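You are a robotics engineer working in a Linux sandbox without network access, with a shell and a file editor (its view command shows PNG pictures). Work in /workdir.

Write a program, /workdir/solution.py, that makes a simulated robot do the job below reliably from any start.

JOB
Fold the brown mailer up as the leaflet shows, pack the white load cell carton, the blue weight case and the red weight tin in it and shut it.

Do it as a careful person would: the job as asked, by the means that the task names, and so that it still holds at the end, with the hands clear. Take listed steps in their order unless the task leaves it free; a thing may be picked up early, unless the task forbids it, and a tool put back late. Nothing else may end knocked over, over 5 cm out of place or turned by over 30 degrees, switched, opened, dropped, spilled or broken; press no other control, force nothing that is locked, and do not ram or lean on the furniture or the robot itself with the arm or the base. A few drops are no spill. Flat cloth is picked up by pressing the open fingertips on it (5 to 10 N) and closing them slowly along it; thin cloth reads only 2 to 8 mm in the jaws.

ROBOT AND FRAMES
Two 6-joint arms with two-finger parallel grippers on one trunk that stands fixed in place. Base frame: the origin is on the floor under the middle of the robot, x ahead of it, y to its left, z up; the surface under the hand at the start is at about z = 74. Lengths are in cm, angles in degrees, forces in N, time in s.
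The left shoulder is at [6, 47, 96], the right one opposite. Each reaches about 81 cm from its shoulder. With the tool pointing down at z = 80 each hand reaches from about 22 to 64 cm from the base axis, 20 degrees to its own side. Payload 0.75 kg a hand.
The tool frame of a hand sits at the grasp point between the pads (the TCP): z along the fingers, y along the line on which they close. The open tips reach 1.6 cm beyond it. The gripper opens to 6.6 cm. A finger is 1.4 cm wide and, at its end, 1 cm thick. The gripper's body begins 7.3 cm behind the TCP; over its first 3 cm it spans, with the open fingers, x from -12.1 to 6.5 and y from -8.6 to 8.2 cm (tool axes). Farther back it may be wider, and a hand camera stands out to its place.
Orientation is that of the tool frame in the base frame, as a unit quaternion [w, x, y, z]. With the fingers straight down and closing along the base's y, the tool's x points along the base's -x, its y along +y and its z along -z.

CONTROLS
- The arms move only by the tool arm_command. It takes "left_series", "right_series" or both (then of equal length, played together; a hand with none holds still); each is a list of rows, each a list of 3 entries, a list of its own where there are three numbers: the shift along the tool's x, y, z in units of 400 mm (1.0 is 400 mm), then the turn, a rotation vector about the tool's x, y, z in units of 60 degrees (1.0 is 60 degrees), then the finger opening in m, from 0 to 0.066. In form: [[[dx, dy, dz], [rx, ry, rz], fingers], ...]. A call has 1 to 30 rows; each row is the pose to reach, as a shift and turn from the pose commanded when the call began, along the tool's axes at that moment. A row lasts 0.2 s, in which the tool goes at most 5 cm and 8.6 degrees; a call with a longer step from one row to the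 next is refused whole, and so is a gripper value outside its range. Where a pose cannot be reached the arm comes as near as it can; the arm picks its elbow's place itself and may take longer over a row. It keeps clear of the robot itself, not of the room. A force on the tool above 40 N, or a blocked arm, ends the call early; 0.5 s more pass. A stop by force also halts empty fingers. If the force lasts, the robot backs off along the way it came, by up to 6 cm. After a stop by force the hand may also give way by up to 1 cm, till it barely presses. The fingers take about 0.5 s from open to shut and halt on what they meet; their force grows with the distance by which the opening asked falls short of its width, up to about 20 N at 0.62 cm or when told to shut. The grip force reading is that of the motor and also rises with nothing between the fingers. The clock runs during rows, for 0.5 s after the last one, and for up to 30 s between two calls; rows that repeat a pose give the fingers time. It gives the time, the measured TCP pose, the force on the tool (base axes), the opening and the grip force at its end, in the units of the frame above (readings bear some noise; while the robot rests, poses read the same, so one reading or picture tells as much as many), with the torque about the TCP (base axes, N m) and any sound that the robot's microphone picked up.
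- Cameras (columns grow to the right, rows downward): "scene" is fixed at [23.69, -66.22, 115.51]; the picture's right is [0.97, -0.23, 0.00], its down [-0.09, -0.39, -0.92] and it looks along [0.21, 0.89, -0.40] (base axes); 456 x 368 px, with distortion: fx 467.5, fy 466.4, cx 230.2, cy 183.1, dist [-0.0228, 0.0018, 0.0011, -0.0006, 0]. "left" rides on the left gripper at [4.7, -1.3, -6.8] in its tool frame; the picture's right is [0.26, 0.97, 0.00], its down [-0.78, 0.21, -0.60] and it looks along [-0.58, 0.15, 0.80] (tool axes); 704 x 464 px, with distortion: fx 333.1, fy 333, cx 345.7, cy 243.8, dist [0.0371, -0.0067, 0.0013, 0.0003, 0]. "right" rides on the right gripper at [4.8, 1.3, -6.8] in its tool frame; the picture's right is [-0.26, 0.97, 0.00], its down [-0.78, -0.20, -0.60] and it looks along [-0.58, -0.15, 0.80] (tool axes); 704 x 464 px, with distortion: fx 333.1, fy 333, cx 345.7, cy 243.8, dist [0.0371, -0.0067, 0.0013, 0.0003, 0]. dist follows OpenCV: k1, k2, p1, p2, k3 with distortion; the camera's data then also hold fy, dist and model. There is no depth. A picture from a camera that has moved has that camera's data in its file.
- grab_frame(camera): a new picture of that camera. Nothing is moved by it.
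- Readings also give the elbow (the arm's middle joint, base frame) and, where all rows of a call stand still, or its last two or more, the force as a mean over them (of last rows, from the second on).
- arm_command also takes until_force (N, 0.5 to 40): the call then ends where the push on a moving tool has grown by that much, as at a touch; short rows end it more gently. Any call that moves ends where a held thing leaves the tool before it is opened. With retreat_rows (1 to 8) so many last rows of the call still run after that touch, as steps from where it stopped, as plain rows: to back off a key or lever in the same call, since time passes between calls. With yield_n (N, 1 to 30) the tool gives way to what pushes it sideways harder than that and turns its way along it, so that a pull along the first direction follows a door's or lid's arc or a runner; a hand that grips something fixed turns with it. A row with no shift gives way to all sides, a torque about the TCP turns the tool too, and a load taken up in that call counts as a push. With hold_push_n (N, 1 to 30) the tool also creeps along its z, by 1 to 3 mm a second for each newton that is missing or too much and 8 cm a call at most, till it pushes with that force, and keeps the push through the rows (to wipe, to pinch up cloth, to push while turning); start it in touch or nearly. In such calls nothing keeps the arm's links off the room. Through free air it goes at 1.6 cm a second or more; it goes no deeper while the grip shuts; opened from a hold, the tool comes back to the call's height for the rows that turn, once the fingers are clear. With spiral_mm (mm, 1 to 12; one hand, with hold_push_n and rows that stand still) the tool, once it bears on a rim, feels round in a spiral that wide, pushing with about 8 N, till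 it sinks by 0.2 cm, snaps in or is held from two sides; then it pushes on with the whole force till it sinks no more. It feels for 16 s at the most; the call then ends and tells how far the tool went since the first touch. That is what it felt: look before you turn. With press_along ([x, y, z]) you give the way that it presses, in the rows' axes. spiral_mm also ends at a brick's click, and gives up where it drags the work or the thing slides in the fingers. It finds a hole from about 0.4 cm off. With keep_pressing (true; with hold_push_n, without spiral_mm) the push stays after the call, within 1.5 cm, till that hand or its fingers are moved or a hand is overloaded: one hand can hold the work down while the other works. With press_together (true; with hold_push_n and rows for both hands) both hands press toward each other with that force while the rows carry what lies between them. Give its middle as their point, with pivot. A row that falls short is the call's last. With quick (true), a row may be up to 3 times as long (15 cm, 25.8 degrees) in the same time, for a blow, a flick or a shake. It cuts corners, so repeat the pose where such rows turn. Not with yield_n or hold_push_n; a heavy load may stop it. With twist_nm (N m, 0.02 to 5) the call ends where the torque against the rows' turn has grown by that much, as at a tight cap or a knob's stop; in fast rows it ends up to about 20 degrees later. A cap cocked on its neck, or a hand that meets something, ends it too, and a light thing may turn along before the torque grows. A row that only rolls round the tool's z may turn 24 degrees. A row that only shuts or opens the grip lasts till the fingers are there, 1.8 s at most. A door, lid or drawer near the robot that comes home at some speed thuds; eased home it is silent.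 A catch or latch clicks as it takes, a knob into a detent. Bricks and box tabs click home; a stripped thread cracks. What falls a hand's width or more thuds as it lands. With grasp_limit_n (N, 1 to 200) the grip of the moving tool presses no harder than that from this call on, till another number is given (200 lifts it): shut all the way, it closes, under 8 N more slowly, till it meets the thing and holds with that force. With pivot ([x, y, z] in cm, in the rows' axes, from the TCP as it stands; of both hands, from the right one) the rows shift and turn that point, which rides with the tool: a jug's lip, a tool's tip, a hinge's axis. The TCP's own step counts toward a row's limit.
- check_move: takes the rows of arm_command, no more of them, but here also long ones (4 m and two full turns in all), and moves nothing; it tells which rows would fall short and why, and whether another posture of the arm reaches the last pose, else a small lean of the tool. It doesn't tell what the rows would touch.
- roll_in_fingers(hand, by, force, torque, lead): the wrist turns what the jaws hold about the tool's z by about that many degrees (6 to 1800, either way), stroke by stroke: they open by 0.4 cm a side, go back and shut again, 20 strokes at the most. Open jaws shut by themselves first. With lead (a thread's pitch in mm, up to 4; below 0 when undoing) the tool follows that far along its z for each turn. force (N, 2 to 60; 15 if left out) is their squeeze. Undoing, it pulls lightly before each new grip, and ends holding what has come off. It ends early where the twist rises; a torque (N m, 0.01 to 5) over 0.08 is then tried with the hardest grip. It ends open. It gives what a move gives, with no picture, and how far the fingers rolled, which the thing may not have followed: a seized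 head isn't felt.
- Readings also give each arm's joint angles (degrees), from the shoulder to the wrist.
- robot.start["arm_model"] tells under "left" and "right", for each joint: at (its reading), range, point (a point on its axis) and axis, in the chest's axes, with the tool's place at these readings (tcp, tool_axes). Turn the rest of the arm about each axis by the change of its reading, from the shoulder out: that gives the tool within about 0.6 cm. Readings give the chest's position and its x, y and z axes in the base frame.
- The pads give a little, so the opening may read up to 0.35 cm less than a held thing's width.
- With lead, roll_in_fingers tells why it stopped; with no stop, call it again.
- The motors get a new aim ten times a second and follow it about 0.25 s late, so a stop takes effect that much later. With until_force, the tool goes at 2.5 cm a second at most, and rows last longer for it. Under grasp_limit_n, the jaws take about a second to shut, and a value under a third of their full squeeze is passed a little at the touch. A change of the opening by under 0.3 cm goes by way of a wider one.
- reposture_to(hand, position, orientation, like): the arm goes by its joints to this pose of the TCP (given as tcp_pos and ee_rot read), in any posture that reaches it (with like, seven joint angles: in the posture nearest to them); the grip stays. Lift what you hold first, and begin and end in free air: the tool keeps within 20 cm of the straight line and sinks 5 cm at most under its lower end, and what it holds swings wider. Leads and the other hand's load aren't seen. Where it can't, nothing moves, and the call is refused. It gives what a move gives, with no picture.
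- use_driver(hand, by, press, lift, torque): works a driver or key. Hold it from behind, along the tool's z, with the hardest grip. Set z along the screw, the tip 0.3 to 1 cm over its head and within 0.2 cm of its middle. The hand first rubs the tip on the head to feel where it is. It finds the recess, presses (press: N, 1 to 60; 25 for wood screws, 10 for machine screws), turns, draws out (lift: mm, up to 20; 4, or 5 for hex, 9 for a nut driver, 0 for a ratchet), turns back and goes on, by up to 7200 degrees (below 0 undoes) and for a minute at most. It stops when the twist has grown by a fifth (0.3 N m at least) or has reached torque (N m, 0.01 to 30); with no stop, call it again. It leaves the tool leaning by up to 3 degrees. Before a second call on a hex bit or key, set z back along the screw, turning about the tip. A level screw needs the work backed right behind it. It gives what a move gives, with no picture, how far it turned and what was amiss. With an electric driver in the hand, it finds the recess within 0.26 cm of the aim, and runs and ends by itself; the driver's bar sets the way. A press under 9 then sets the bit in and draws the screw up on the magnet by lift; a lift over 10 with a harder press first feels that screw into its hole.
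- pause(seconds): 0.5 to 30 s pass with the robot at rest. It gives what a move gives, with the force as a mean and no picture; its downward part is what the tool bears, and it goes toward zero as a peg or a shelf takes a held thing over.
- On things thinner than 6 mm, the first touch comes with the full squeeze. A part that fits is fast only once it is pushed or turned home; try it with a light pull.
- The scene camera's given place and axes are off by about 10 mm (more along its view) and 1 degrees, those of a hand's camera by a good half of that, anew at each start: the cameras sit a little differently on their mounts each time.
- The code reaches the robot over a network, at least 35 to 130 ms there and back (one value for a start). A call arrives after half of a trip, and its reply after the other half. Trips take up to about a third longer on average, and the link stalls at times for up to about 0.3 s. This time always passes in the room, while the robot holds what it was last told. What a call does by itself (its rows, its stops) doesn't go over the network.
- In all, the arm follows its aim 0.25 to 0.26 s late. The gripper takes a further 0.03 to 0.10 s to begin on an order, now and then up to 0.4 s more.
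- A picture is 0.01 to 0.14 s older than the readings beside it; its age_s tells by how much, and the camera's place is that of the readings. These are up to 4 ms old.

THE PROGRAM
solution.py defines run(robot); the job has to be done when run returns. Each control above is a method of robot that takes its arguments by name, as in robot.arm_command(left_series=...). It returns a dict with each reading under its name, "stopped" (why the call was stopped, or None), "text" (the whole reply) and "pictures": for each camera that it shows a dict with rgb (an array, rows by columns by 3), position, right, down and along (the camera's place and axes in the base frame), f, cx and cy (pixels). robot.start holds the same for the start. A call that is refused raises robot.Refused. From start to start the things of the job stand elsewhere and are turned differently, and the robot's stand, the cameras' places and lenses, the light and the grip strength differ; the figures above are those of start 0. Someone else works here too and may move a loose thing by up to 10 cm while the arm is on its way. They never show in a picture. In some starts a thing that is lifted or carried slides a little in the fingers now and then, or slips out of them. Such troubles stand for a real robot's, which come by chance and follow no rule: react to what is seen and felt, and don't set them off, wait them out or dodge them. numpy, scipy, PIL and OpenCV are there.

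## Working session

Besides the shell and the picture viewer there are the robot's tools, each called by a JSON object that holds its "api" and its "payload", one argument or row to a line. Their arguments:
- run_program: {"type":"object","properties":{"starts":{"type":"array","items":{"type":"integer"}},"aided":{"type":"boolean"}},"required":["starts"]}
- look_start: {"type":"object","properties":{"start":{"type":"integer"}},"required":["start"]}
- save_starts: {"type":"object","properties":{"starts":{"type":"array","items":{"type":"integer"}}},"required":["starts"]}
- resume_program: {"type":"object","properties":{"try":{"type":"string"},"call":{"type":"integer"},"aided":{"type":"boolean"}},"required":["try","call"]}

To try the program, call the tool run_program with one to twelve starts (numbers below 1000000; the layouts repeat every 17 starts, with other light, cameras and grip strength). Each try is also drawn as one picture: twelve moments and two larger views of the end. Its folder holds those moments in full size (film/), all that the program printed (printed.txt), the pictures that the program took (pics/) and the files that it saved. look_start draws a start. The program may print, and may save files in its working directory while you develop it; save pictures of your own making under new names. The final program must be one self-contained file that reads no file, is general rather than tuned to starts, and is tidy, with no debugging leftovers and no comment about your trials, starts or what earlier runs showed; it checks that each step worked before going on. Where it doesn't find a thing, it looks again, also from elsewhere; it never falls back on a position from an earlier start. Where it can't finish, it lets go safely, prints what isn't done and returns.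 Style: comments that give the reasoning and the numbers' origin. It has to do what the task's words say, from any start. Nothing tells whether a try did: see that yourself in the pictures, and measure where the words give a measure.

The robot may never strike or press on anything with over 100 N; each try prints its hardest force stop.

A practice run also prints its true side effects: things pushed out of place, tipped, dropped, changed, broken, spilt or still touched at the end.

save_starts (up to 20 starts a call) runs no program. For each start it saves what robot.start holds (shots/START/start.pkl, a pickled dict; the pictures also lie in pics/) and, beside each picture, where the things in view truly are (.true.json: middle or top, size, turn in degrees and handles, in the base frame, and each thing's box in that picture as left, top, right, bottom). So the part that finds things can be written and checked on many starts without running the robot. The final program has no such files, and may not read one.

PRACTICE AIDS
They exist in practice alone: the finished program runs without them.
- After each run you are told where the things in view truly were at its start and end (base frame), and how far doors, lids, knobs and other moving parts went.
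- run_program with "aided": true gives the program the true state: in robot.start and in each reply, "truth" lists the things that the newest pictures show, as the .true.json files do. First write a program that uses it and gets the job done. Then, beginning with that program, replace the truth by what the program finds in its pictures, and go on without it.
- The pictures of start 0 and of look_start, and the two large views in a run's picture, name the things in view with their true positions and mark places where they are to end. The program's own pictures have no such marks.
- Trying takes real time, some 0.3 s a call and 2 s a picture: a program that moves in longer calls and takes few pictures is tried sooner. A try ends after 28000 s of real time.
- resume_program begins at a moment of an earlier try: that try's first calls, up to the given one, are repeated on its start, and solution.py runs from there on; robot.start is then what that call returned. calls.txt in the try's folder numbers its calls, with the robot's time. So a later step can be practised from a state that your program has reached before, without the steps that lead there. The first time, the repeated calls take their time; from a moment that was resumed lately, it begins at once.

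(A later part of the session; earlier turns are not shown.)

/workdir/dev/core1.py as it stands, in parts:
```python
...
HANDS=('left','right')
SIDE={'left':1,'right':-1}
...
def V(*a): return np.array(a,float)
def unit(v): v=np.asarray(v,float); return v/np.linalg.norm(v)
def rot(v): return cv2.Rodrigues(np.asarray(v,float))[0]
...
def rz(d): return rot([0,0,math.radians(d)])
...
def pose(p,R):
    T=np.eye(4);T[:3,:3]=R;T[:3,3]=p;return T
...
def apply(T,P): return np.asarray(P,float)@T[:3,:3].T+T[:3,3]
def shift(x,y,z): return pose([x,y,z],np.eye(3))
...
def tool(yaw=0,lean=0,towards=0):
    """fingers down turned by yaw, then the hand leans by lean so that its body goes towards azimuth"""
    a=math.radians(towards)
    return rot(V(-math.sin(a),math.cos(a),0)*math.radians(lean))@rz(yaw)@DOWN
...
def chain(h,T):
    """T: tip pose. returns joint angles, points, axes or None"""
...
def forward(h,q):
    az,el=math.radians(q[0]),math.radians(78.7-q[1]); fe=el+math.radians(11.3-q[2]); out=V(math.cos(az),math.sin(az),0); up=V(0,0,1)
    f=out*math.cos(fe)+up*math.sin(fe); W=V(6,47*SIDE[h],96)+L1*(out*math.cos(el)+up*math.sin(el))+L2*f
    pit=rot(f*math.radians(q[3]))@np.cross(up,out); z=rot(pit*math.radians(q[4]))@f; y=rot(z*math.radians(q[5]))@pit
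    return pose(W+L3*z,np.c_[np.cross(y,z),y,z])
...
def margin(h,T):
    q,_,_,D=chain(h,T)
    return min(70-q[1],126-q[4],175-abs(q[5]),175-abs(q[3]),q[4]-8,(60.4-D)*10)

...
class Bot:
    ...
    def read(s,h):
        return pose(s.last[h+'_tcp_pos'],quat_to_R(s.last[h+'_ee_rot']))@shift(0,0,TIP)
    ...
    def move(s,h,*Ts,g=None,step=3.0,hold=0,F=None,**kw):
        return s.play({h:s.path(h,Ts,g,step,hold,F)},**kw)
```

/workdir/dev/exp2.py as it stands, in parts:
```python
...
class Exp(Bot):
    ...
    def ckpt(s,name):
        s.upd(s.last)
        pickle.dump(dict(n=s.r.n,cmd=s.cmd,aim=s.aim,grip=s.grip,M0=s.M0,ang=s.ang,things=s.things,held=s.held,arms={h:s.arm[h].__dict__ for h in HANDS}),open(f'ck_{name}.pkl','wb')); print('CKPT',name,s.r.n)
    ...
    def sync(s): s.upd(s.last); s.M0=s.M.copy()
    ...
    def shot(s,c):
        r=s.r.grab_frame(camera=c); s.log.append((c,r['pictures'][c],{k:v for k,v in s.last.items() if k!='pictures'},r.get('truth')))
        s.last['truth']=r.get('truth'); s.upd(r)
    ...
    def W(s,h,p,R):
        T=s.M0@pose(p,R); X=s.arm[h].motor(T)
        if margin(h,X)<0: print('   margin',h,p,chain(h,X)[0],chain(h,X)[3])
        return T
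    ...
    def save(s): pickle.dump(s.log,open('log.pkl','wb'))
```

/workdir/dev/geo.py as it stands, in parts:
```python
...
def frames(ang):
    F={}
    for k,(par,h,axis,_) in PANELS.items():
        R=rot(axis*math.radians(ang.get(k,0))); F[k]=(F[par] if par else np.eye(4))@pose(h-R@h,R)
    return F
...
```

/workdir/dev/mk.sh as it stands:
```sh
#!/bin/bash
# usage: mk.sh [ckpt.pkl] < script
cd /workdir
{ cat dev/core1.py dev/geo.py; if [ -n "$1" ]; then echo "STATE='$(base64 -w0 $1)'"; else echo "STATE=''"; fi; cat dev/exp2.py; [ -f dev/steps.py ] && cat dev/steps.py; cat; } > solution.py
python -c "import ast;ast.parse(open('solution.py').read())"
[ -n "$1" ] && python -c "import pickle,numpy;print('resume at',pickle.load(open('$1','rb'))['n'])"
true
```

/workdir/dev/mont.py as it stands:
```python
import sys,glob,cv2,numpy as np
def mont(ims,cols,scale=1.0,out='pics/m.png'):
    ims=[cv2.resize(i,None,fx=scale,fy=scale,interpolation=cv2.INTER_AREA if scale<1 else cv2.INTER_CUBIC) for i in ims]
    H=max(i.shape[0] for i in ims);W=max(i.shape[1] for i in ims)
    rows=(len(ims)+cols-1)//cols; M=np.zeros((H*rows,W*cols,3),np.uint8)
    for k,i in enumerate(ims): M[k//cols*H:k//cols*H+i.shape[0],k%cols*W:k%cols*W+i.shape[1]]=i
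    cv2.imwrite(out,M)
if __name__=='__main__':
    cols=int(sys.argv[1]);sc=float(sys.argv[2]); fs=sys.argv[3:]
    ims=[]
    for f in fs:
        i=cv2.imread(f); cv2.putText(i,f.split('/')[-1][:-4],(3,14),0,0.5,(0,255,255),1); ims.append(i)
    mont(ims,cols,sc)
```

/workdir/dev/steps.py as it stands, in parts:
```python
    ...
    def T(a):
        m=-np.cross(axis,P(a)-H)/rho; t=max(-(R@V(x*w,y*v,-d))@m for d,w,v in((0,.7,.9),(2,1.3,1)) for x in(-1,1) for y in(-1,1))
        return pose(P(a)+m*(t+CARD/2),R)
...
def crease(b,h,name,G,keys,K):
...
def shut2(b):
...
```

```bash
cd /workdir; cat >> dev/steps.py <<'E'
def jway(h,*Ts):
    out=[]
    for A,B in zip(Ts,Ts[1:]):
        qa,qb=chain(h,A)[0],chain(h,B)[0]; out+=[forward(h,qa+(qb-qa)*s) for s in np.linspace(0,1,12)[1:]]
    return out
def fly(b,h,B,via=None,z=90,g=None):
    A=b.aim[h]; s=SIDE[h]; out=lambda T,y,zz: shift(0,s*max(0,y-s*(T[1,3]-b.M0[1,3])),max(0,zz-T[2,3]))@T
    A1=out(A,19,86); B1=out(B,19,86)
    b.move(h,shift(0,0,A1[2,3]-A[2,3])@A,A1,*jway(h,A1,B1),B,g=g)
Exp.fly=fly
E
dev/mk.sh runs/042_start4/ck_packed.pkl <<'E'
def run(robot):
    b=Exp(robot); K='back lid Lwing Rwing tuck'
    crease(b,'right','tuck',pose([26,-5.2,.15],rz(20)@tool(180,90,-90)),[dict(tuck=50,lid=-48),dict(tuck=110,lid=-45),dict(tuck=163,lid=-40),dict(tuck=100,lid=-46)],K)
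    b.ckpt('tuck')
    crease(b,'right','Rwing',pose([17.6,-10.5,.15],rz(15)@tool(0,90,-90)),[dict(Rwing=50,lid=-46),dict(Rwing=118,lid=-30),dict(Rwing=72,lid=-38)],K)
    b.fly('right',b.W('right',(5,-22,18),tool(0,30,-90)),z=96)
    crease(b,'left','Lwing',pose([17.6,10.5,.15],rz(-15)@tool(0,90,90)),[dict(Lwing=50,lid=-38),dict(Lwing=118,lid=-30),dict(Lwing=105,lid=8),dict(Lwing=75,lid=-4)],K)
    b.ckpt('creased')
    shut2(b)
E
```

```text
resume at 347
```

{"api": "resume_program", "payload": {
  "try": "runs/042_start4",
  "call": 347,
  "aided": true
}}

```text
start 4: the program crashed; ended at 697 s after 2 calls; force stops 0; side effects: none; picture: runs/043_start4/film.png
truly, at the start (base frame, cm): brown mailer middle [34.8, 8.3, 74.1], turned -77.0 degrees; white load cell carton middle [52.6, -9.3, 74.8], turned 161.0 degrees; brown mailer inside top [35.2, 8.4, 74.3], turned -77.0 degrees; blue weight case middle [61.7, -8.8, 74.8], turned 97.0 degrees; red weight tin middle [54.4, -17.0, 74.8], turned -71.0 degrees; brown mailer left back ear middle [40.5, 20.9, 74.1], turned to 0.0 degrees (shut 90.0, open 0.0); brown mailer left outer wall middle [32.1, 19.8, 74.1], turned to -0.0 degrees (shut 90.0, open 0.0); brown mailer left wall top middle [31.4, 22.9, 74.1], turned to 0.0 degrees (shut 90.0, open 0.0); brown mailer back wall middle [43.1, 10.3, 74.1], turned to -0.0 degrees (shut 90.0, open 0.0); brown mailer left inner wall middle [30.6, 26.0, 74.1], turned to 0.0 degrees (shut 90.0, open 0.0); brown mailer left lid wing middle [49.1, 21.8, 74.1], turned to 0.0 degrees (shut 90.0, open 0.0); blue spacer middle [36.5, -29.0, 74.6], turned -86.0 degrees; brown mailer left front ear middle [24.1, 17.1, 74.1], turned to -0.0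 degrees (shut 90.0, open 0.0); thumb nut middle [44.0, -29.0, 74.7], turned 0.0 degrees; brown mailer lid middle [51.3, 12.2, 74.1], turned to -0.0 degrees (shut 90.0, open 0.0); brown mailer right inner wall middle [38.9, -9.4, 74.1], turned to 0.0 degrees (shut 90.0, open 0.0)
truly, at the end (base frame, cm): brown mailer middle [33.5, -0.4, 74.1], turned -88.0 degrees; white load cell carton middle [33.5, 2.8, 75.1], turned -177.0 degrees; blue weight case middle [61.7, -8.8, 74.8], turned 97.0 degrees; overload stop middle [51.5, -29.0, 74.6], turned -90.0 degrees; brown mailer right lid wing middle [44.7, -9.9, 82.9], turned to -0.9 degrees (shut 90.0, open 0.0); thumb nut middle [44.0, -29.0, 74.7], turned 0.0 degrees; brown mailer left lid wing middle [43.9, 9.7, 83.2], turned to 7.7 degrees (shut 90.0, open 0.0); bubble level middle [51.5, -35.5, 74.8], turned -90.0 degrees; brown mailer left wall top middle [33.2, 8.1, 80.0], turned to 89.4 degrees (shut 90.0, open 0.0); brown mailer tuck flap middle [51.0, 0.1, 87.3], turned to 0.0 degrees (shut 90.0, open 0.0); brown mailer left back ear middle [36.7, 8.2, 77.2], turned to 89.4 degrees (shut 90.0, open 0.0); brown mailer left outer wall middle [33.2, 8.4, 77.1], turned to 89.5 degrees (shut 90.0, open 0.0); folding rule middle [75.5, -16.5, 75.7], turned -4.0 degrees; brown mailer left inner wall middle [33.2, 7.7, 77.1], turned to 89.9 degrees (shut 90.0, open 0.0); brown mailer lid middle [44.3, -0.1, 82.9], turned to -51.4 degrees (shut 90.0, open 0.0); brown mailer right back ear middle [37.2, -8.8, 77.2], turned to 89.5 degrees (shut 90.0, open 0.0)
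truly, parts that move: brown mailer left back ear turns from 90 (shut) to 0 (open) degrees: 0 at the start, 0 to 89.4 on the way, 89.4 at the end; brown mailer left outer wall turns from 90 (shut) to 0 (open) degrees: -0 at the start, -0 to 89.5 on the way, 89.5 at the end; brown mailer left wall top turns from 90 (shut) to 0 (open) degrees: 0 at the start, 0 to 89.4 on the way, 89.4 at the end; brown mailer back wall turns from 90 (shut) to 0 (open) degrees: -0 at the start, -0 to 84.3 on the way, 84.3 at the end; brown mailer left inner wall turns from 90 (shut) to 0 (open) degrees: 0 at the start, 0 to 89.9 on the way, 89.9 at the end; brown mailer left lid wing turns from 90 (shut) to 0 (open) degrees: 0 at the start, 0 to 7.7 on the way, 7.7 at the end; brown mailer left front ear turns from 90 (shut) to 0 (open) degrees: -0 at the start, -0 to -0 on the way, -0 at the end; brown mailer lid turns from 90 (shut) to 0 (open) degrees: -0 at the start, -62.5 to -0 on the way, -51.4 at the end
   !! ['right hand out of reach, approached as far as the arm can: row 4 (row 4: joint 2 at its end (1 is at the shoulder); short by 1.0 cm and 3.0 degrees)']
Traceback (most recent call last):
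  File "solution.py", line 463, in run
    crease(b,'right','tuck',pose([26,-5.2,.15],rz(20)@tool(180,90,-90)),[dict(tuck=50,lid=-48),dict(tuck=110,lid=-45),dict(tuck=163,lid=-40),dict(tuck=100,lid=-46)],K)
    ~~~~~~^^^^^^^^^^^^^^^^^^^^^^^^^^^^^^^^^^^^^^^^^^^^^^^^^^^^^^^^^^^^^^^^^^^^^^^^^^^^^^^^^^^^^^^^^^^^^^^^^^^^^^^^^^^^^^^^^^^^^^^^^^^^^^^^^^^^^^^^^^^^^^^^^^^^^^^^^^^^^
  File "solution.py", line 354, in crease
    T=Tof({}); b.fly(h,T@shift(0,0,-6),g=3.5,z=96); b.move(h,T@shift(0,0,-1),step=1.2); b.move(h,T,hold=1); b.say('at',h,K)
               ~~~~~^^^^^^^^^^^^^^^^^^^^^^^^^^^^^^
  File "solution.py", line 459, in fly
    b.move(h,shift(0,0,A1[2,3]-A[2,3])@A,A1,*jway(h,A1,B1),B,g=g)
    ~~~~~~^^^^^^^^^^^^^^^^^^^^^^^^^^^^^^^^^^^^^^^^^^^^^^^^^^^^^^^
  File "solution.py", line 120, in move
    return s.play({h:s.path(h,Ts,g,step,hold,F)},**kw)
           ~~~~~~^^^^^^^^^^^^^^^^^^^^^^^^^^^^^^^^^^^^^
  File "solution.py", line 106, in play
    if 'left the tool' not in str(s.last['stopped']): raise RuntimeError('stop')
                                                      ^^^^^^^^^^^^^^^^^^^^^^^^^^
RuntimeError: stop
```

```bash
cd /workdir; head -22 runs/043_start4/printed.txt | cut -c1-200
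```

```text
   !! ['right hand out of reach, approached as far as the arm can: row 4 (row 4: joint 2 at its end (1 is at the shoulder); short by 1.0 cm and 3.0 degrees)']
Traceback (most recent call last):
  File "solution.py", line 463, in run
    crease(b,'right','tuck',pose([26,-5.2,.15],rz(20)@tool(180,90,-90)),[dict(tuck=50,lid=-48),dict(tuck=110,lid=-45),dict(tuck=163,lid=-40),dict(tuck=100,lid=-46)],K)
    ~~~~~~^^^^^^^^^^^^^^^^^^^^^^^^^^^^^^^^^^^^^^^^^^^^^^^^^^^^^^^^^^^^^^^^^^^^^^^^^^^^^^^^^^^^^^^^^^^^^^^^^^^^^^^^^^^^^^^^^^^^^^^^^^^^^^^^^^^^^^^^^^^^^^^^^^^^^^^^^^^^^
  File "solution.py", line 354, in crease
    T=Tof({}); b.fly(h,T@shift(0,0,-6),g=3.5,z=96); b.move(h,T@shift(0,0,-1),step=1.2); b.move(h,T,hold=1); b.say('at',h,K)
               ~~~~~^^^^^^^^^^^^^^^^^^^^^^^^^^^^^^
  File "solution.py", line 459, in fly
    b.move(h,shift(0,0,A1[2,3]-A[2,3])@A,A1,*jway(h,A1,B1),B,g=g)
    ~~~~~~^^^^^^^^^^^^^^^^^^^^^^^^^^^^^^^^^^^^^^^^^^^^^^^^^^^^^^^
  File "solution.py", line 120, in move
    return s.play({h:s.path(h,Ts,g,step,hold,F)},**kw)
           ~~~~~~^^^^^^^^^^^^^^^^^^^^^^^^^^^^^^^^^^^^^
  File "solution.py", line 106, in play
    if 'left the tool' not in str(s.last['stopped']): raise RuntimeError('stop')
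                                                      ^^^^^^^^^^^^^^^^^^^^^^^^^^
RuntimeError: stop
```

```bash
cd /workdir; sed -i 's/b.fly(h,T@shift(0,0,-6),g=3.5,z=96)/b.fly(h,T@shift(0,0,-4),g=3.5,z=96)/' dev/steps.py
python - <<'E'
exec(open('/workdir/dev/clr.py').read())
import pickle
d=pickle.load(open('runs/042_start4/ck_packed.pkl','rb')); M=d['M0']; A=d['ang']
for an in(0,10,20):
    T=M@frames(A)['tuck']@pose([26,-5.2,.15],rz(an)@tool(180,90,-90))
    for k in(0,4,6): print(an,k,chain('right',T@shift(0,0,-k))[0],(T@shift(0,0,-k))[:3,3])
E
dev/mk.sh runs/042_start4/ck_packed.pkl <<'E'
def run(robot):
    b=Exp(robot); K='back lid Lwing Rwing tuck'
    b.move('right',shift(8,0,5)@b.aim['right'])
    crease(b,'right','tuck',pose([26,-5.2,.15],rz(8)@tool(180,90,-90)),[dict(tuck=50,lid=-48),dict(tuck=110,lid=-45),dict(tuck=163,lid=-40),dict(tuck=100,lid=-46)],K)
    b.ckpt('tuck')
    crease(b,'right','Rwing',pose([17.6,-10.5,.15],rz(15)@tool(0,90,-90)),[dict(Rwing=50,lid=-46),dict(Rwing=118,lid=-30),dict(Rwing=72,lid=-38)],K)
    b.fly('right',b.W('right',(5,-22,18),tool(0,30,-90)),z=96)
    crease(b,'left','Lwing',pose([17.6,10.5,.15],rz(-15)@tool(0,90,90)),[dict(Lwing=50,lid=-38),dict(Lwing=118,lid=-30),dict(Lwing=105,lid=8),dict(Lwing=75,lid=-4)],K)
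    b.ckpt('creased')
    shut2(b)
E
python - <<'E'
exec(open('/workdir/dev/clr.py').read())
import pickle
d=pickle.load(open('runs/042_start4/ck_packed.pkl','rb')); print(d['aim']['right'].round(2)); print(chain('right',d['aim']['right'])[0])
E
```

```text
0 0 [ 23.1  62.5  67.4 103.9  74.  116.3] [53.4 -4.9 85.3]
0 4 [ 18.9  60.3  72.4 101.6  77.7 114.3] [53.6 -8.9 85.3]
0 6 [ 16.7  59.5  74.3 100.3  79.4 113.4] [ 53.6 -10.9  85.3]
10 0 [ 22.1  67.3  53.5  92.4  78.8 127.8] [53.4 -4.9 85.3]
10 4 [ 18.   65.5  56.8  90.5  82.3 126.4] [54.2 -8.8 85.6]
10 6 [ 16.   64.9  57.8  89.4  84.1 126. ] [ 54.6 -10.8  85.7]
20 0 [ 21.9  77.1  29.9  83.4  86.7 142.6] [53.4 -4.9 85.3]
20 4 [ 18.   76.5  30.1  82.3  90.4 142.5] [54.8 -8.6 85.8]
20 6 [ 16.1  76.8  29.   81.7  92.3 143.1] [ 55.5 -10.5  86.1]
resume at 347
[[ -1.   -0.    0.3  33.3]
 [ -0.    1.    0.  -18.1]
 [ -0.3  -0.   -1.   82.4]
 [  0.    0.    0.    1. ]]
[ 53.   15.4 116.6 -18.4  40.2  65.3]
```

```bash
cd /workdir; sed -i "s/    b.move('right',shift(8,0,5)@b.aim\['right'\])/    b.move('right',shift(8,0,5)@b.aim['right']); b.ang['lid']=-51.4; b.shot('scene'); b.sync(); print(b.ang['lid'])/; s/pose(\[26,-5.2,.15\],rz(8)@/pose([26,-5.2,.15],rz(15)@/" solution.py; grep -n "51.4" solution.py | cut -c1-150
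```

```text
463:    b.move('right',shift(8,0,5)@b.aim['right']); b.ang['lid']=-51.4; b.shot('scene'); b.sync(); print(b.ang['lid'])
```

{"api": "resume_program", "payload": {
  "try": "runs/042_start4",
  "call": 347,
  "aided": true
}}

```text
start 4: the program crashed; ended at 757 s after 16 calls; force stops 0; side effects: none; picture: runs/044_start4/film.png
truly, at the start (base frame, cm): brown mailer middle [34.8, 8.3, 74.1], turned -77.0 degrees; white load cell carton middle [52.6, -9.3, 74.8], turned 161.0 degrees; brown mailer inside top [35.2, 8.4, 74.3], turned -77.0 degrees; blue weight case middle [61.7, -8.8, 74.8], turned 97.0 degrees; red weight tin middle [54.4, -17.0, 74.8], turned -71.0 degrees; brown mailer left back ear middle [40.5, 20.9, 74.1], turned to 0.0 degrees (shut 90.0, open 0.0); brown mailer left outer wall middle [32.1, 19.8, 74.1], turned to -0.0 degrees (shut 90.0, open 0.0); brown mailer left wall top middle [31.4, 22.9, 74.1], turned to 0.0 degrees (shut 90.0, open 0.0); brown mailer back wall middle [43.1, 10.3, 74.1], turned to -0.0 degrees (shut 90.0, open 0.0); brown mailer left inner wall middle [30.6, 26.0, 74.1], turned to 0.0 degrees (shut 90.0, open 0.0); brown mailer left lid wing middle [49.1, 21.8, 74.1], turned to 0.0 degrees (shut 90.0, open 0.0); blue spacer middle [36.5, -29.0, 74.6], turned -86.0 degrees; brown mailer left front ear middle [24.1, 17.1, 74.1], turned to -0.0 degrees (shut 90.0, open 0.0); thumb nut middle [44.0, -29.0, 74.7], turned 0.0 degrees; brown mailer lid middle [51.3, 12.2, 74.1], turned to -0.0 degrees (shut 90.0, open 0.0); brown mailer right inner wall middle [38.9, -9.4, 74.1], turned to 0.0 degrees (shut 90.0, open 0.0)
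truly, at the end (base frame, cm): brown mailer middle [33.4, -1.0, 74.1], turned -87.0 degrees; white load cell carton middle [33.2, 2.4, 75.1], turned -176.0 degrees; blue weight case middle [61.7, -8.8, 74.8], turned 97.0 degrees; red weight tin middle [32.9, -4.1, 75.1], turned -97.0 degrees; brown mailer right lid wing middle [45.1, -10.0, 82.6], turned to -24.4 degrees (shut 90.0, open 0.0); overload stop middle [51.5, -29.0, 74.6], turned -90.0 degrees; thumb nut middle [44.0, -29.0, 74.7], turned 0.0 degrees; brown mailer right back ear middle [37.3, -9.3, 77.2], turned to 89.5 degrees (shut 90.0, open 0.0); blue spacer middle [36.5, -29.0, 74.6], turned -86.0 degrees; bubble level middle [51.5, -35.5, 74.8], turned -90.0 degrees; brown mailer left lid wing middle [43.4, 9.4, 83.5], turned to 7.8 degrees (shut 90.0, open 0.0); brown mailer right wall top middle [33.8, -9.5, 80.0], turned to 79.3 degrees (shut 90.0, open 0.0); thumb nut middle [44.0, -37.0, 74.7], turned 0.0 degrees; brown mailer right outer wall middle [33.8, -9.8, 77.1], turned to 89.6 degrees (shut 90.0, open 0.0); brown mailer right inner wall middle [33.8, -9.1, 77.2], turned to 99.8 degrees (shut 90.0, open 0.0); brown mailer tuck flap middle [46.6, -0.3, 88.3], turned to 96.7 degrees (shut 90.0, open 0.0)
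truly, parts that move: brown mailer left back ear turns from 90 (shut) to 0 (open) degrees: 0 at the start, 0 to 89.4 on the way, 89.4 at the end; brown mailer left outer wall turns from 90 (shut) to 0 (open) degrees: -0 at the start, -0 to 89.5 on the way, 89.5 at the end; brown mailer left wall top turns from 90 (shut) to 0 (open) degrees: 0 at the start, 0 to 89.4 on the way, 89.3 at the end; brown mailer back wall turns from 90 (shut) to 0 (open) degrees: -0 at the start, -0 to 84.3 on the way, 84.1 at the end; brown mailer left inner wall turns from 90 (shut) to 0 (open) degrees: 0 at the start, 0 to 0 on the way, 0 at the end; brown mailer left lid wing turns from 90 (shut) to 0 (open) degrees: 0 at the start, 0 to 7.8 on the way, 7.8 at the end; brown mailer left front ear turns from 90 (shut) to 0 (open) degrees: -0 at the start, -0 to -0 on the way, -0 at the end; brown mailer lid turns from 90 (shut) to 0 (open) degrees: -0 at the start, -53 to -0 on the way, -47.3 at the end
-51.4
 702 at      r [18.5 -5.2 13.8] e [ 0. -0. -0.] F [-9 -5  3] g 3.5 M [0. 0.] 0 0 back=84 Lwing=8 lid=-51 Rwing=-1 tuck=0
 703 pinched r [18.6 -5.2 13.6] e [ 0.2 -0.  -0.2] F [6 1 0] g 0.2 M [0. 0.] 0 0 back=84 Lwing=8 lid=-53 Rwing=-1 tuck=1
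 706 [50, -48] r [14.9 -5.3 16.4] e [-0.3 -0.1  0.3] F [ 7  5 -2] g 0.2 M [-0.4 -0.2] 1 0 back=84 Lwing=8 lid=-46 Rwing=-1 tuck=47
 711 [110, -45] r [11.5 -5.2 14.8] e [-0.1  0.   0.1] F [1 1 4] g 0.2 M [-0.2 -0.4] 1 0 back=84 Lwing=8 lid=-45 Rwing=-1 tuck=110
 717 [163, -40] r [10.8 -5.1 12.2] e [-0.1  0.1  0.4] F [-4 -2  8] g 0.2 M [-0.  -0.4] 2 0 back=84 Lwing=8 lid=-39 Rwing=-43 tuck=160
 748 [100, -46] r [12.2 -5.4 14.9] e [ 0.1 -0.2 -0.2] F [ 0  1 -3] g 0.2 M [-0.1 -0.6] 1 0 back=84 Lwing=8 lid=-47 Rwing=-24 tuck=103
 751 free    r [ 10.9 -10.9  16. ] e [-0.   0.1 -0.1] F [ 6  2 -5] g 3.0 M [-0.1 -0.6] 1 0 back=84 Lwing=8 lid=-47 Rwing=-24 tuck=97
CKPT tuck 362
   !! ['right hand out of reach, approached as far as the arm can: row 27 (row 27: joint 2 at its end (1 is at the shoulder); short by 1.6 cm and 0.0 degrees)']
Traceback (most recent call last):
  File "solution.py", line 466, in run
    crease(b,'right','Rwing',pose([17.6,-10.5,.15],rz(15)@tool(0,90,-90)),[dict(Rwing=50,lid=-46),dict(Rwing=118,lid=-30),dict(Rwing=72,lid=-38)],K)
    ~~~~~~^^^^^^^^^^^^^^^^^^^^^^^^^^^^^^^^^^^^^^^^^^^^^^^^^^^^^^^^^^^^^^^^^^^^^^^^^^^^^^^^^^^^^^^^^^^^^^^^^^^^^^^^^^^^^^^^^^^^^^^^^^^^^^^^^^^^^^^^^^
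  File "solution.py", line 354, in crease
    T=Tof({}); b.fly(h,T@shift(0,0,-4),g=3.5,z=96); b.move(h,T@shift(0,0,-1),step=1.2); b.move(h,T,hold=1); b.say('at',h,K)
               ~~~~~^^^^^^^^^^^^^^^^^^^^^^^^^^^^^^
  File "solution.py", line 459, in fly
    b.move(h,shift(0,0,A1[2,3]-A[2,3])@A,A1,*jway(h,A1,B1),B,g=g)
    ~~~~~~^^^^^^^^^^^^^^^^^^^^^^^^^^^^^^^^^^^^^^^^^^^^^^^^^^^^^^^
  File "solution.py", line 120, in move
    return s.play({h:s.path(h,Ts,g,step,hold,F)},**kw)
           ~~~~~~^^^^^^^^^^^^^^^^^^^^^^^^^^^^^^^^^^^^^
  File "solution.py", line 106, in play
    if 'left the tool' not in str(s.last['stopped']): raise RuntimeError('stop')
                                                      ^^^^^^^^^^^^^^^^^^^^^^^^^^
RuntimeError: stop
```

```bash
cd /workdir
head -5 runs/044_start4/calls.txt | cut -c1-300; tail -3 runs/044_start4/calls.txt | cut -c1-300; cat dev/t2.py | head -70; python - <<'E'
import pickle
d=pickle.load(open('/workdir/shots/4/start.pkl','rb')); print(d.keys()); print(d['arm_model']['left']); print(d['pictures']['left'].keys())
E
```

```text
1 0.1 s grab_frame
2 2.6 s arm_command
3 3.8 s arm_command
4 5.5 s arm_command
5 8.8 s arm_command
361 750.7 s arm_command
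362 750.8 s grab_frame
363 757.0 s arm_command
import sys,pickle; sys.path.insert(0,'dev')
from flat0 import *
from scipy.optimize import least_squares
np.set_printoptions(suppress=True,linewidth=170,precision=2)
F=pickle.load(open('dev/fit4.pkl','rb'))
def grav(h,T):
    q,P,A,_=chain(h,T); z=T[:3,2]
    ms=[(0.8,(P[1]+P[2])/2,2),(0.75,(P[2]+P[3])/2,3),(0.85,P[4]+z*9.5-T[:3,0]*1.5,6)]
    tau=np.zeros(6)
    for m,c,upto in ms:
        for j in range(upto): tau[j]+=np.cross((c-P[j])/100,V(0,0,-9.81*m))@A[j]
    return tau
def true(h,T,dq):
    q,P,A,_=chain(h,T); D=np.eye(4)
    for j in range(6):
        R=rot(A[j]*np.radians(dq[j])); D=D@pose(P[j]-R@P[j],R)
    return D@T
for h in HANDS:
    D=[f for f in F if f[0]==h and f[6]>60]
    taus=np.array([grav(h,f[1]) for f in D])
    qs=np.array([chain(h,f[1])[0] for f in D]); dirs=np.sign(np.r_[qs[:1]*0,np.diff(qs,axis=0)])
    for name,use in [('off',0),('off+grav',1),('off+grav+sign',2),('+dir',3),('+base',4)]:
        def res(x,show=False):
            out=[];e=[]
            for (c,T,Tt,C0,Cw,cov,n,rms),tau,dr in zip(D,taus,dirs):
                dq=x[:6]+(x[12:18]*tau if use>0 else 0)+(x[18:24]*np.tanh(tau/0.15) if use>1 else 0)+(x[24:30]*dr if use==3 else 0)
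                B=twist(np.r_[np.radians(x[30:33]),x[33:36]]) if use==4 else np.eye(4)
                C=shift(35,0,74)@B@shift(-35,0,-74)@true(h,T,dq)@inv(T)@C0@twist(np.r_[np.radians(x[6:9]),x[9:12]])
                E=inv(Cw)@C; d=np.r_[rotvec(E[:3,:3]),E[:3,3]]
                cv=cov*4+np.diag([0.002]*3+[0.05]*3)**2
                out.append(np.linalg.cholesky(np.linalg.inv(cv)).T@d)
                tip=inv(C0)@T[:,3]; e.append(np.r_[(C@tip-Cw@tip)[:3],np.degrees(Cw[:3,:3]@d[:3])])
            if show: return np.array(e)
            return np.r_[np.concatenate(out),x/np.r_[[3]*6,[1]*3,[.6]*3,[1.5]*6,[1]*6,[1]*6,[1]*6]]
        s=least_squares(res,np.zeros(36),loss='soft_l1')
        e=res(s.x,True)
        print(h,name,'cost %.0f'%s.cost,'rms',np.sqrt((e**2).mean(0)),'\n   off',s.x[:6],'cam',s.x[6:12],'\n   comp',s.x[12:18],'sgn',s.x[18:24],'dir/base',s.x[24:30] if use==3 else s.x[30:])
dict_keys(['stopped', 'text', 'time_s', 'left_tcp_pos', 'left_ee_rot', 'left_force', 'left_ft_torque', 'left_gripper_width', 'left_gripper_force', 'left_joint angles', 'left_elbow', 'right_tcp_pos', 'right_ee_rot', 'right_force', 'right_ft_torque', 'right_gripper_width', 'right_gripper_force', 'right_joint angles', 'right_elbow', 'chest position', 'chest axes', 'pictures', 'arm_model'])
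{'at': [42.46, 14.63, 0.0, 80.62, -0.03, 85.59, 42.26], 'range': [[-175.0, 175.0], [-104.0, 70.0], [0.0, 0.0], [2.0, 178.0], [-175.0, 175.0], [-105.0, 126.0], [-175.0, 175.0]], 'point': [[6.0, 47.0, -4.8], [6.0, 47.0, 0.0], [6.0, 47.0, 0.0], [15.84, 37.99, 27.52], [30.53, 24.55, 25.69], [37.88, 17.82, 24.78], [37.77, 17.93, 14.3]], 'axis': [[0.0, 0.0, -1.0], [0.6751, 0.7377, 0.0], [0.0, 0.0, 0.0], [0.6751, 0.7377, 0.0], [-0.7346, 0.6723, 0.0916], [0.6752, 0.7377, 0.0006], [0.0105, -0.0104, 0.9999]], 'slides': [False, False, False, False, False, False, False], 'tcp': [37.68, 18.03, 4.8], 'tool_axes': [[-0.9999, 0.0028, 0.0097], [0.0029, 0.9999, 0.0104], [-0.0097, 0.0104, -0.9999]]}
dict_keys(['position', 'right', 'down', 'along', 'f', 'cx', 'cy', 'fy', 'dist', 'model', 'age_s', 'rgb'])
```

```bash
cd /workdir; cat dev/flat0.py dev/fing.py dev/fing2.py | cut -c1-260; ls runs/004_start4 runs/004_start4/pics | head -60
```

```text
from core0 import *
from scipy.ndimage import map_coordinates
HALF=[(-10.3,0),(-10.45,0.52),(-10.85,0.92),(-11.35,1.05),(-11.35,8.5),(-11.15,8.5),(-10.95,11.05),(-9.55,13.65),(-6.3,13.65),(-5.9,13.2),(-5.78,13.2),(-5.78,14.6),(-5.35,14.6),(-5.05,20.78),(-4,20.78),(-3.9,21.1),(-2.1,21.1),(-2,20.78),(2,20.78),(2.1,21.1),(3
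OUT=np.array(HALF+[(x,-y) for x,y in HALF[-2:0:-1]])
def samples(poly,sp=0.4,inward=False):
    P=[];N=[];I=[]
    area=np.sum(poly[:,0]*np.roll(poly[:,1],-1)-poly[:,1]*np.roll(poly[:,0],-1))
    for i,(a,b) in enumerate(zip(poly,np.roll(poly,-1,0))):
        L=np.linalg.norm(b-a)
        if L<0.8: continue
        n=int((L-0.4)/sp)+1; d=(b-a)/L
        for k in range(n):
            P.append(a+d*(0.2+(L-0.4)*(k+.5)/n)); N.append(V(d[1],-d[0])*np.sign(area)*(-1 if inward else 1)); I.append(i)
    return np.array(P),np.array(N),np.array(I)
SL=[np.array([(sx*1.8,sy*7.9),(sx*4.15,sy*7.9),(sx*4.15,sy*8.35),(sx*1.8,sy*8.35)]) for sx in(1,-1) for sy in(1,-1)]
def campose(p): return pose(p['position'],Rot.from_matrix(np.c_[p['right'],p['down'],p['along']]).as_matrix())
def project(p,C,P):
    q=(np.asarray(P,float)-C[:3,3])@C[:3,:3]
    z=np.maximum(q[...,2],0.5)
    x=q[...,0]/z;y=q[...,1]/z
    k1,k2,p1,p2,k3=p['dist'];r2=np.minimum(x*x+y*y,2.5);d=1+k1*r2+k2*r2*r2
    return np.stack([p['f']*(x*d+2*p1*x*y+p2*(r2+2*x*x))+p['cx'],p['fy']*(y*d+p1*(r2+2*y*y)+2*p2*x*y)+p['cy']],-1)
def feat(p):
    im=cv2.GaussianBlur(p['rgb'].astype(np.float32),(0,0),0.7)
    br=(im[...,0]-im[...,1]); dark=im.max(-1)<72
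    return br,cv2.dilate(dark.astype(np.uint8),np.ones((3,3))).astype(np.float32),im
def twist(x): return pose(x[3:],rot(x[:3]))
def fit(p,C,outline=OUT,radii=(40,25,12,6,4,3)):
    br,dark,im=feat(p); P,N,I=samples(outline); H,W=br.shape
    P=np.c_[P,np.zeros(len(P))];N=np.c_[N,np.zeros(len(N))]
    C0=C.copy()
    for R in radii:
      for _ in range(2):
        facing=((C[:3,3]-P)*N).sum(1)>0
        Q=P.copy();Q[:,2]=np.where(facing,0.02,0.28)
        uv=project(p,C,Q); t=project(p,C,Q+0.05*np.c_[-N[:,1],N[:,0],N[:,2]])-uv
        n=np.c_[t[:,1],-t[:,0]];n/=np.linalg.norm(n,axis=1)[:,None]+1e-9
        n*=np.sign(((project(p,C,Q+0.05*N)-uv)*n).sum(1))[:,None]
        s=np.arange(-R-3,R+3.01,0.5); G=uv[:,None]+n[:,None]*s[None,:,None]
        prof=map_coordinates(br,[G[...,1],G[...,0]],order=1,mode='constant',cval=np.nan)
        dk=map_coordinates(dark,[G[...,1],G[...,0]],order=1,mode='constant',cval=1)
        g=prof[:,:-12]+prof[:,2:-10]+prof[:,4:-8]-prof[:,8:-4]-prof[:,10:-2]-prof[:,12:]
        ok=(prof[:,:-12]>8)&(prof[:,12:]<-3)&(dk[:,12:]<.5)&(dk[:,:-12]<.5)
        g=np.where(ok,np.nan_to_num(g),0)
        k=np.argmax(g*(1-0.3*np.abs(s[6:-6])/R),1); good=g[np.arange(len(k)),k]>50
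        dp=np.maximum(np.nan_to_num(prof[:,:-1]-prof[:,1:]),0)**2; sm=(s[1:]+s[:-1])/2
        off=s[6:-6][k]
        for _ in range(2):
            ww=dp*(np.abs(sm[None]-off[:,None])<2.6); off=(ww*sm).sum(1)/(ww.sum(1)+1e-9)
        J=np.stack([((project(p,C@twist(np.eye(6)[j]*1e-4),Q)-uv)*n).sum(1)/1e-4 for j in range(6)],1)
        w=good*1.0; x0=np.r_[rotvec(C0[:3,:3].T@C[:3,:3]),(C[:3,3]-C0[:3,3])@C[:3,:3]]
        Pi=np.diag(1/np.array([.08]*3+[2.]*3)**2)*max(1,R/2)**2
        for it in range(5):
            x=np.linalg.solve(J.T@(J*w[:,None])+Pi,J.T@(w*off)-Pi@x0)
            r=off-J@x; w=good/(1+(r/max(0.7,R/6))**2)
        C=C@twist(x)
    cov=np.linalg.inv(J.T@(J*w[:,None])*0.1+Pi)
    return C,dict(n=int(good.sum()),rms=np.sqrt((w*r*r).sum()/max(1,w.sum())),r=r,good=good,I=I,uv=uv,cov=cov,scale=np.linalg.norm(Q-C[:3,3],axis=1)/333,facing=facing)
import sys,pickle,json,glob; sys.path.insert(0,'dev')
from flat0 import *
from mont import mont
from scipy.optimize import least_squares
np.set_printoptions(suppress=True,linewidth=170,precision=3)
NOM={'left':pose([4.72,-1.28,-8.35],rot(np.radians([-31.18,-23.95,72.4]))),'right':pose([4.72,1.28,-8.35],rot(np.radians([-25.67,-33.34,100.8])))}
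def model(sh,g):
    w,a,b,t,a2,c=sh; P=[];T=[];O=[];I=[]
    for s in(1,-1):
        for i,(p0,d,ts) in enumerate([((-w,0,0),(-a,b,-1),np.linspace(.25,2.8,12)),((w,t,0),(a2,c,-1),np.linspace(.2,2.0,12)),((0,0,0),(w,0,0),np.linspace(-.7,.7,6))]):
            m=V(1,s,1)
            for u in ts: P.append((V(*p0)+V(*d)*u+V(0,g/2,0))*m); T.append(V(*d)*m); I.append(i)
            O+=[V(0,s*(g/2+.3),-1.2)]*len(ts)
    return np.array(P),np.array(T),np.array(O),np.array(I)
def normals(p,C,P,T,O):
    uv=project(p,C,P); t=project(p,C,P+.02*T)-uv; n=np.c_[t[:,1],-t[:,0]]; n/=np.linalg.norm(n,axis=1)[:,None]
    return uv,n*np.sign(((uv-project(p,C,O))*n).sum(1))[:,None]
def measure(p,C,P,T,O,R):
    im=cv2.GaussianBlur(p['rgb'].astype(np.float32).mean(2),(0,0),.6); uv,n=normals(p,C,P,T,O)
    s=np.arange(-R-3,R+3.01,.5); G=uv[:,None]+n[:,None]*s[None,:,None]
    pr=map_coordinates(im,[G[...,1],G[...,0]],order=1,mode='nearest')
    lo=pr[:,:-12];hi=pr[:,12:]; sc=np.where((lo<60)&(hi>lo+30),np.log(pr[:,8:-4]+5)-np.log(pr[:,4:-8]+5),0)
    k=np.argmax(sc*(1-.2*np.abs(s[6:-6])/R),1); good=sc[np.arange(len(k)),k]>.25; off=s[6:-6][k]
    dp=np.maximum(np.diff(pr,axis=1),0)**2; sm=(s[1:]+s[:-1])/2
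    for _ in range(2):
        ww=dp*(np.abs(sm-off[:,None])<2.6); off=(ww*sm).sum(1)/(ww.sum(1)+1e-9)
    return uv+n*off[:,None],n,good
def fitcam(views,h,sh,x=None,radii=(45,30,15,8,4)):
    x=np.zeros(6) if x is None else x
    for R in radii:
        C=NOM[h]@twist(x); D=[(p,g,*measure(p,C,*model(sh,g)[:3],R)) for p,g in views]
        f=lambda x:np.r_[res(D,h,sh,x)/max(1,R/5),x/np.r_[[.015]*3,[.5]*3]*.5]
        x=least_squares(f,x,loss='cauchy').x
    return x,D
def res(D,h,sh,x):
    C=NOM[h]@twist(x); return np.concatenate([((project(p,C,model(sh,g)[0])-q)*n).sum(1)*good for p,g,q,n,good in D])
if __name__=='__main__':
    sets=[]
    for s in range(17):
        st=pickle.load(open(f'shots/{s}/start.pkl','rb'))
        for h in HANDS: sets.append((s,h,[(st['pictures'][h],6.6)]))
    for c,p,r,_ in pickle.load(open('runs/004_start4/log.pkl','rb'))+pickle.load(open('runs/003_start4/log.pkl','rb')):
        g=r[c+'_gripper_width'] if c!='scene' else 6.6
        if g<6.4: print(c,g,end=';')
    f=sorted(glob.glob('runs/017_start4/pics/*left.png'))[-1]; p=dict(sets[8][2][0][0]); p['rgb']=cv2.imread(f)[...,::-1].copy(); sets[8][2].append((p,0))
    sh=V(.5,.31,.15,.08,.31,.45); X=[None]*len(sets)
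    for it in range(3):
        out=[fitcam(v,h,sh,x,(45,30,15,8,4) if it<2 else (6,3)) for (s,h,v),x in zip(sets,X)]; X=[o[0] for o in out]
        def f(z): return np.concatenate([np.r_[res(o[1],h,z[:6],z[6+6*i:12+6*i])*2,z[6+6*i:12+6*i]/np.r_[[.012]*3,[.4]*3]] for i,(o,(s,h,v)) in enumerate(zip(out,sets))])
        from scipy.sparse import lil_matrix
        z0=np.r_[sh,np.concatenate(X)]; S=lil_matrix((len(f(z0)),len(z0))); S[:,:6]=1; k=0
        for i,o in enumerate(out): n=60*len(o[1])+6; S[k:k+n,6+6*i:12+6*i]=1; k+=n
        z=least_squares(f,z0,jac_sparsity=S,loss='cauchy',x_scale='jac',max_nfev=25).x; sh=z[:6]; X=list(z[6:].reshape(-1,6)); print(sh)
    A=np.array(X); print('mean',np.degrees(A[:,:3].mean(0)),A[:,3:].mean(0),'sd',np.degrees(A[:,:3].std(0)),A[:,3:].std(0))
    print([round(float(np.sqrt((res(o[1],h,sh,x)**2).mean())),2) for o,(s,h,v),x in zip(out,sets,X)])
    for i in (8,9): print(np.degrees(X[i][:3]),X[i][3:])
    ims=[]
    for i,k in((8,0),(8,1),(9,0),(3,0)):
        s,h,v=sets[i]; p,g=v[k]; im=(255*(p['rgb'][...,::-1]/255.)**0.6).astype(np.uint8); im=cv2.resize(im,None,fx=2,fy=2,interpolation=cv2.INTER_CUBIC)
        for u in project(p,NOM[h]@twist(X[i]),model(sh,g)[0]): cv2.circle(im,(int(u[0]*2+1),int(u[1]*2+1)),1,(0,0,255),-1)
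        ims.append(im[200:750,200:1250])
    mont(ims,2,.7)
import sys; sys.path.insert(0,'dev')
import fing
from fing import *
U0=np.linspace(.25,2.8,12);U1=np.linspace(.2,2.0,12);U2=np.linspace(-.35,.35,6)
def model(sh,g):
    p0=np.r_[[[sh[0],sh[1],0]]*12,[[sh[4],sh[5],0]]*12,[[(sh[0]+sh[4])/2,sh[8],sh[9]]]*6]
    d=np.r_[[[sh[2],sh[3],-1]]*12,[[sh[6],sh[7],-1]]*12,[[1,sh[10],sh[11]]]*6]
    P=p0+d*np.r_[U0,U1,U2][:,None]+V(0,g/2,0); m=V(1,-1,1); O=np.tile(V((sh[0]+sh[4])/2,g/2+.3,-1.2),(30,1))
    return np.r_[P,P*m],np.r_[d,d*m],np.r_[O,O*m],None
fing.model=model
_m=fing.measure
def measure(p,C,P,T,O,R):
    q,n,good=_m(p,C,P,T,O,R)
    if abs(O[0,1])<1: good&=np.tile((np.arange(30)>=12)&(np.arange(30)<24),2)
    return q,n,good
fing.measure=measure
if __name__=='__main__':
    sets=[]
    for s in range(37):
        st=pickle.load(open(f'shots/{s}/start.pkl','rb'))
        for h in HANDS: sets.append((s,h,[({k:v for k,v in st['pictures'][h].items()},6.6)]))
    for c,p,r,_ in pickle.load(open('runs/004_start4/log.pkl','rb'))+pickle.load(open('runs/003_start4/log.pkl','rb')):
        g=r[c+'_gripper_width'] if c!='scene' else 6.6
        if g<6.4: sets[8+(c=='right')][2].append((p,round(g,1)))
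    sh=V(-.5,0,-.34,.145,.5,.08,.31,.46,0,0,0,0); sh0=sh.copy(); X=[None]*len(sets)
    for it in range(4):
        out=[fitcam(v,h,sh,x,(45,30,15,8,4) if it<1 else (8,3)) for (s,h,v),x in zip(sets,X)]; X=[o[0] for o in out]
        for gn in range(6):
            H=np.diag(1/np.r_[[.5,.1,.3,.3]*2,.1,.3,.05,.3]**2); gr=-H@(sh-sh0); keep=[]
            for o,(s,h,v),x in zip(out,sets,X):
                f=lambda z:res(o[1],h,z[:12],z[12:]); z=np.r_[sh,x]; r=f(z); J=np.stack([(f(z+np.eye(18)[j]*1e-5)-r)/1e-5 for j in range(18)],1)
                w=1/(1+(r/.5)**2)/.5**2*.3; A=J.T@(J*w[:,None]); b=-J.T@(w*r); Pi=np.diag(1/np.r_[[.01]*3,.45,.45,.8]**2)
                A[12:,12:]+=Pi; b[12:]-=Pi@x; Ai=np.linalg.inv(A[12:,12:]); H+=A[:12,:12]-A[:12,12:]@Ai@A[12:,:12]; gr+=b[:12]-A[:12,12:]@Ai@b[12:]; keep.append((Ai,A[12:,:12],b[12:]))
            d=np.linalg.solve(H,gr); sh=sh+d; X=[x+Ai@(b-B@d) for x,(Ai,B,b) in zip(X,keep)]
        print(sh)
    print('sd',np.sqrt(np.diag(np.linalg.inv(H))))
    A=np.array(X)
    for k in (0,1): print('mean',np.degrees(A[k::2,:3].mean(0)),A[k::2,3:].mean(0),'sd',np.degrees(A[k::2,:3].std(0)),A[k::2,3:].std(0))
    print([round(float(np.sqrt((res(o[1],h,sh,x)**2).mean())),2) for o,(s,h,v),x in zip(out,sets,X)])
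    for i in (8,9): print(np.degrees(X[i][:3]),X[i][3:], 'tip in cam',inv(NOM[sets[i][1]]@twist(X[i]))[:3,3])
runs/004_start4:
calls.txt
film
film.png
log.pkl
pics
printed.txt
solution.py

runs/004_start4/pics:
000_left.json
000_left.png
000_right.json
000_right.png
000_scene.json
000_scene.png
003_left.json
003_left.png
006_left.json
006_left.png
008_left.json
008_left.png
010_left.json
010_left.png
013_left.json
013_left.png
015_left.json
015_left.png
017_left.json
017_left.png
020_left.json
020_left.png
022_left.json
022_left.png
024_left.json
024_left.png
027_left.json
027_left.png
029_left.json
029_left.png
032_left.json
032_left.png
034_left.json
034_left.png
037_left.json
037_left.png
039_left.json
039_left.png
041_left.json
041_left.png
044_left.json
044_left.png
046_left.json
046_left.png
049_left.json
049_left.png
051_left.json
051_left.png
054_left.json
054_left.png
```

```bash
cd /workdir; cat > dev/collect.py <<'E'
NOM={'left':pose([4.72,-1.28,-8.35],rot(np.radians([-31.18,-23.95,72.4]))),'right':pose([4.72,1.28,-8.35],rot(np.radians([-25.67,-33.34,100.8])))}
def look_pose(h,target,dist,tilt,az,yaw):
    d=tool(0,tilt,az)[:,2]; a=unit(NOM[h][:3,:3]@V(0,-.2,1)); A=rot(unit(np.cross(a,V(0,0,1)))*math.acos(a[2]))
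    R=tool(yaw,tilt,az)@A
    return pose(target-dist*d-R@NOM[h][:3,3],R)
def run(robot):
    b=Exp(robot); rng=np.random.default_rng(int(abs(robot.start['left_tcp_pos'][0])*100)); log=[]
    for h in HANDS: a=b.arm[h]; a.off*=0; a.base=np.eye(4); a.play=a.play*0; a.bias=a.bias*0; b.aim[h]=b.read(h)
    b.shot('scene'); b.sync(); target=apply(b.M0,V(4,0,0))
    def step(h,q):
        q0=chain(h,b.aim[h])[0]; Ts=[forward(h,q0+(q-q0)*s) for s in np.linspace(0,1,9)[1:]]
        b.move(h,*Ts,learn=False,g=6.6) if abs(q-q0).max()>8 else b.move(h,Ts[-1],learn=False,g=6.6)
        log.append((h,q,{k:v for k,v in b.last.items() if k not in('pictures','truth','text')}))
    def safe(h,q):
        T=forward(h,q); W=T[:3,3]-T[:3,2]*12
        return margin(h,T)>8 and T[2,3]>88 and W[2]>96 and max(T[0,3],W[0])<56 and min(T[0,3],W[0])>22 and min(SIDE[h]*T[1,3],SIDE[h]*W[1])>-22
    home={h:chain(h,pose([32,SIDE[h]*40,102],tool(SIDE[h]*-20)))[0] for h in HANDS}
    for h in HANDS: step(h,home[h])
    for h in HANDS:
        n=0
        for tries in range(4000):
            tg=target if n<9 or h=='left' else V(45,-12,74)
            T=look_pose(h,tg,rng.uniform(24,40),rng.uniform(0,45),rng.uniform(-180,180),rng.uniform(-180,180)); q=chain(h,T)[0]; q0=chain(h,b.aim[h])[0]
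            if margin(h,T)<8 or abs(q-q0).max()>130 or not all(safe(h,q0+(q-q0)*s) for s in np.linspace(.1,1,10)): continue
            step(h,q); b.shot(h); n+=1
            for k in range(3): q=q+rng.normal(size=6)*(.5,1.2,1.2)[k]; step(h,q)
            if n==(10 if h=='left' else 12): break
        step(h,home[h])
    b.save(); pickle.dump(log,open('lag.pkl','wb'))
E
{ cat dev/core1.py dev/geo.py; echo "STATE=''"; cat dev/exp2.py dev/collect.py; } > solution.py
```

```text
(no output)
```

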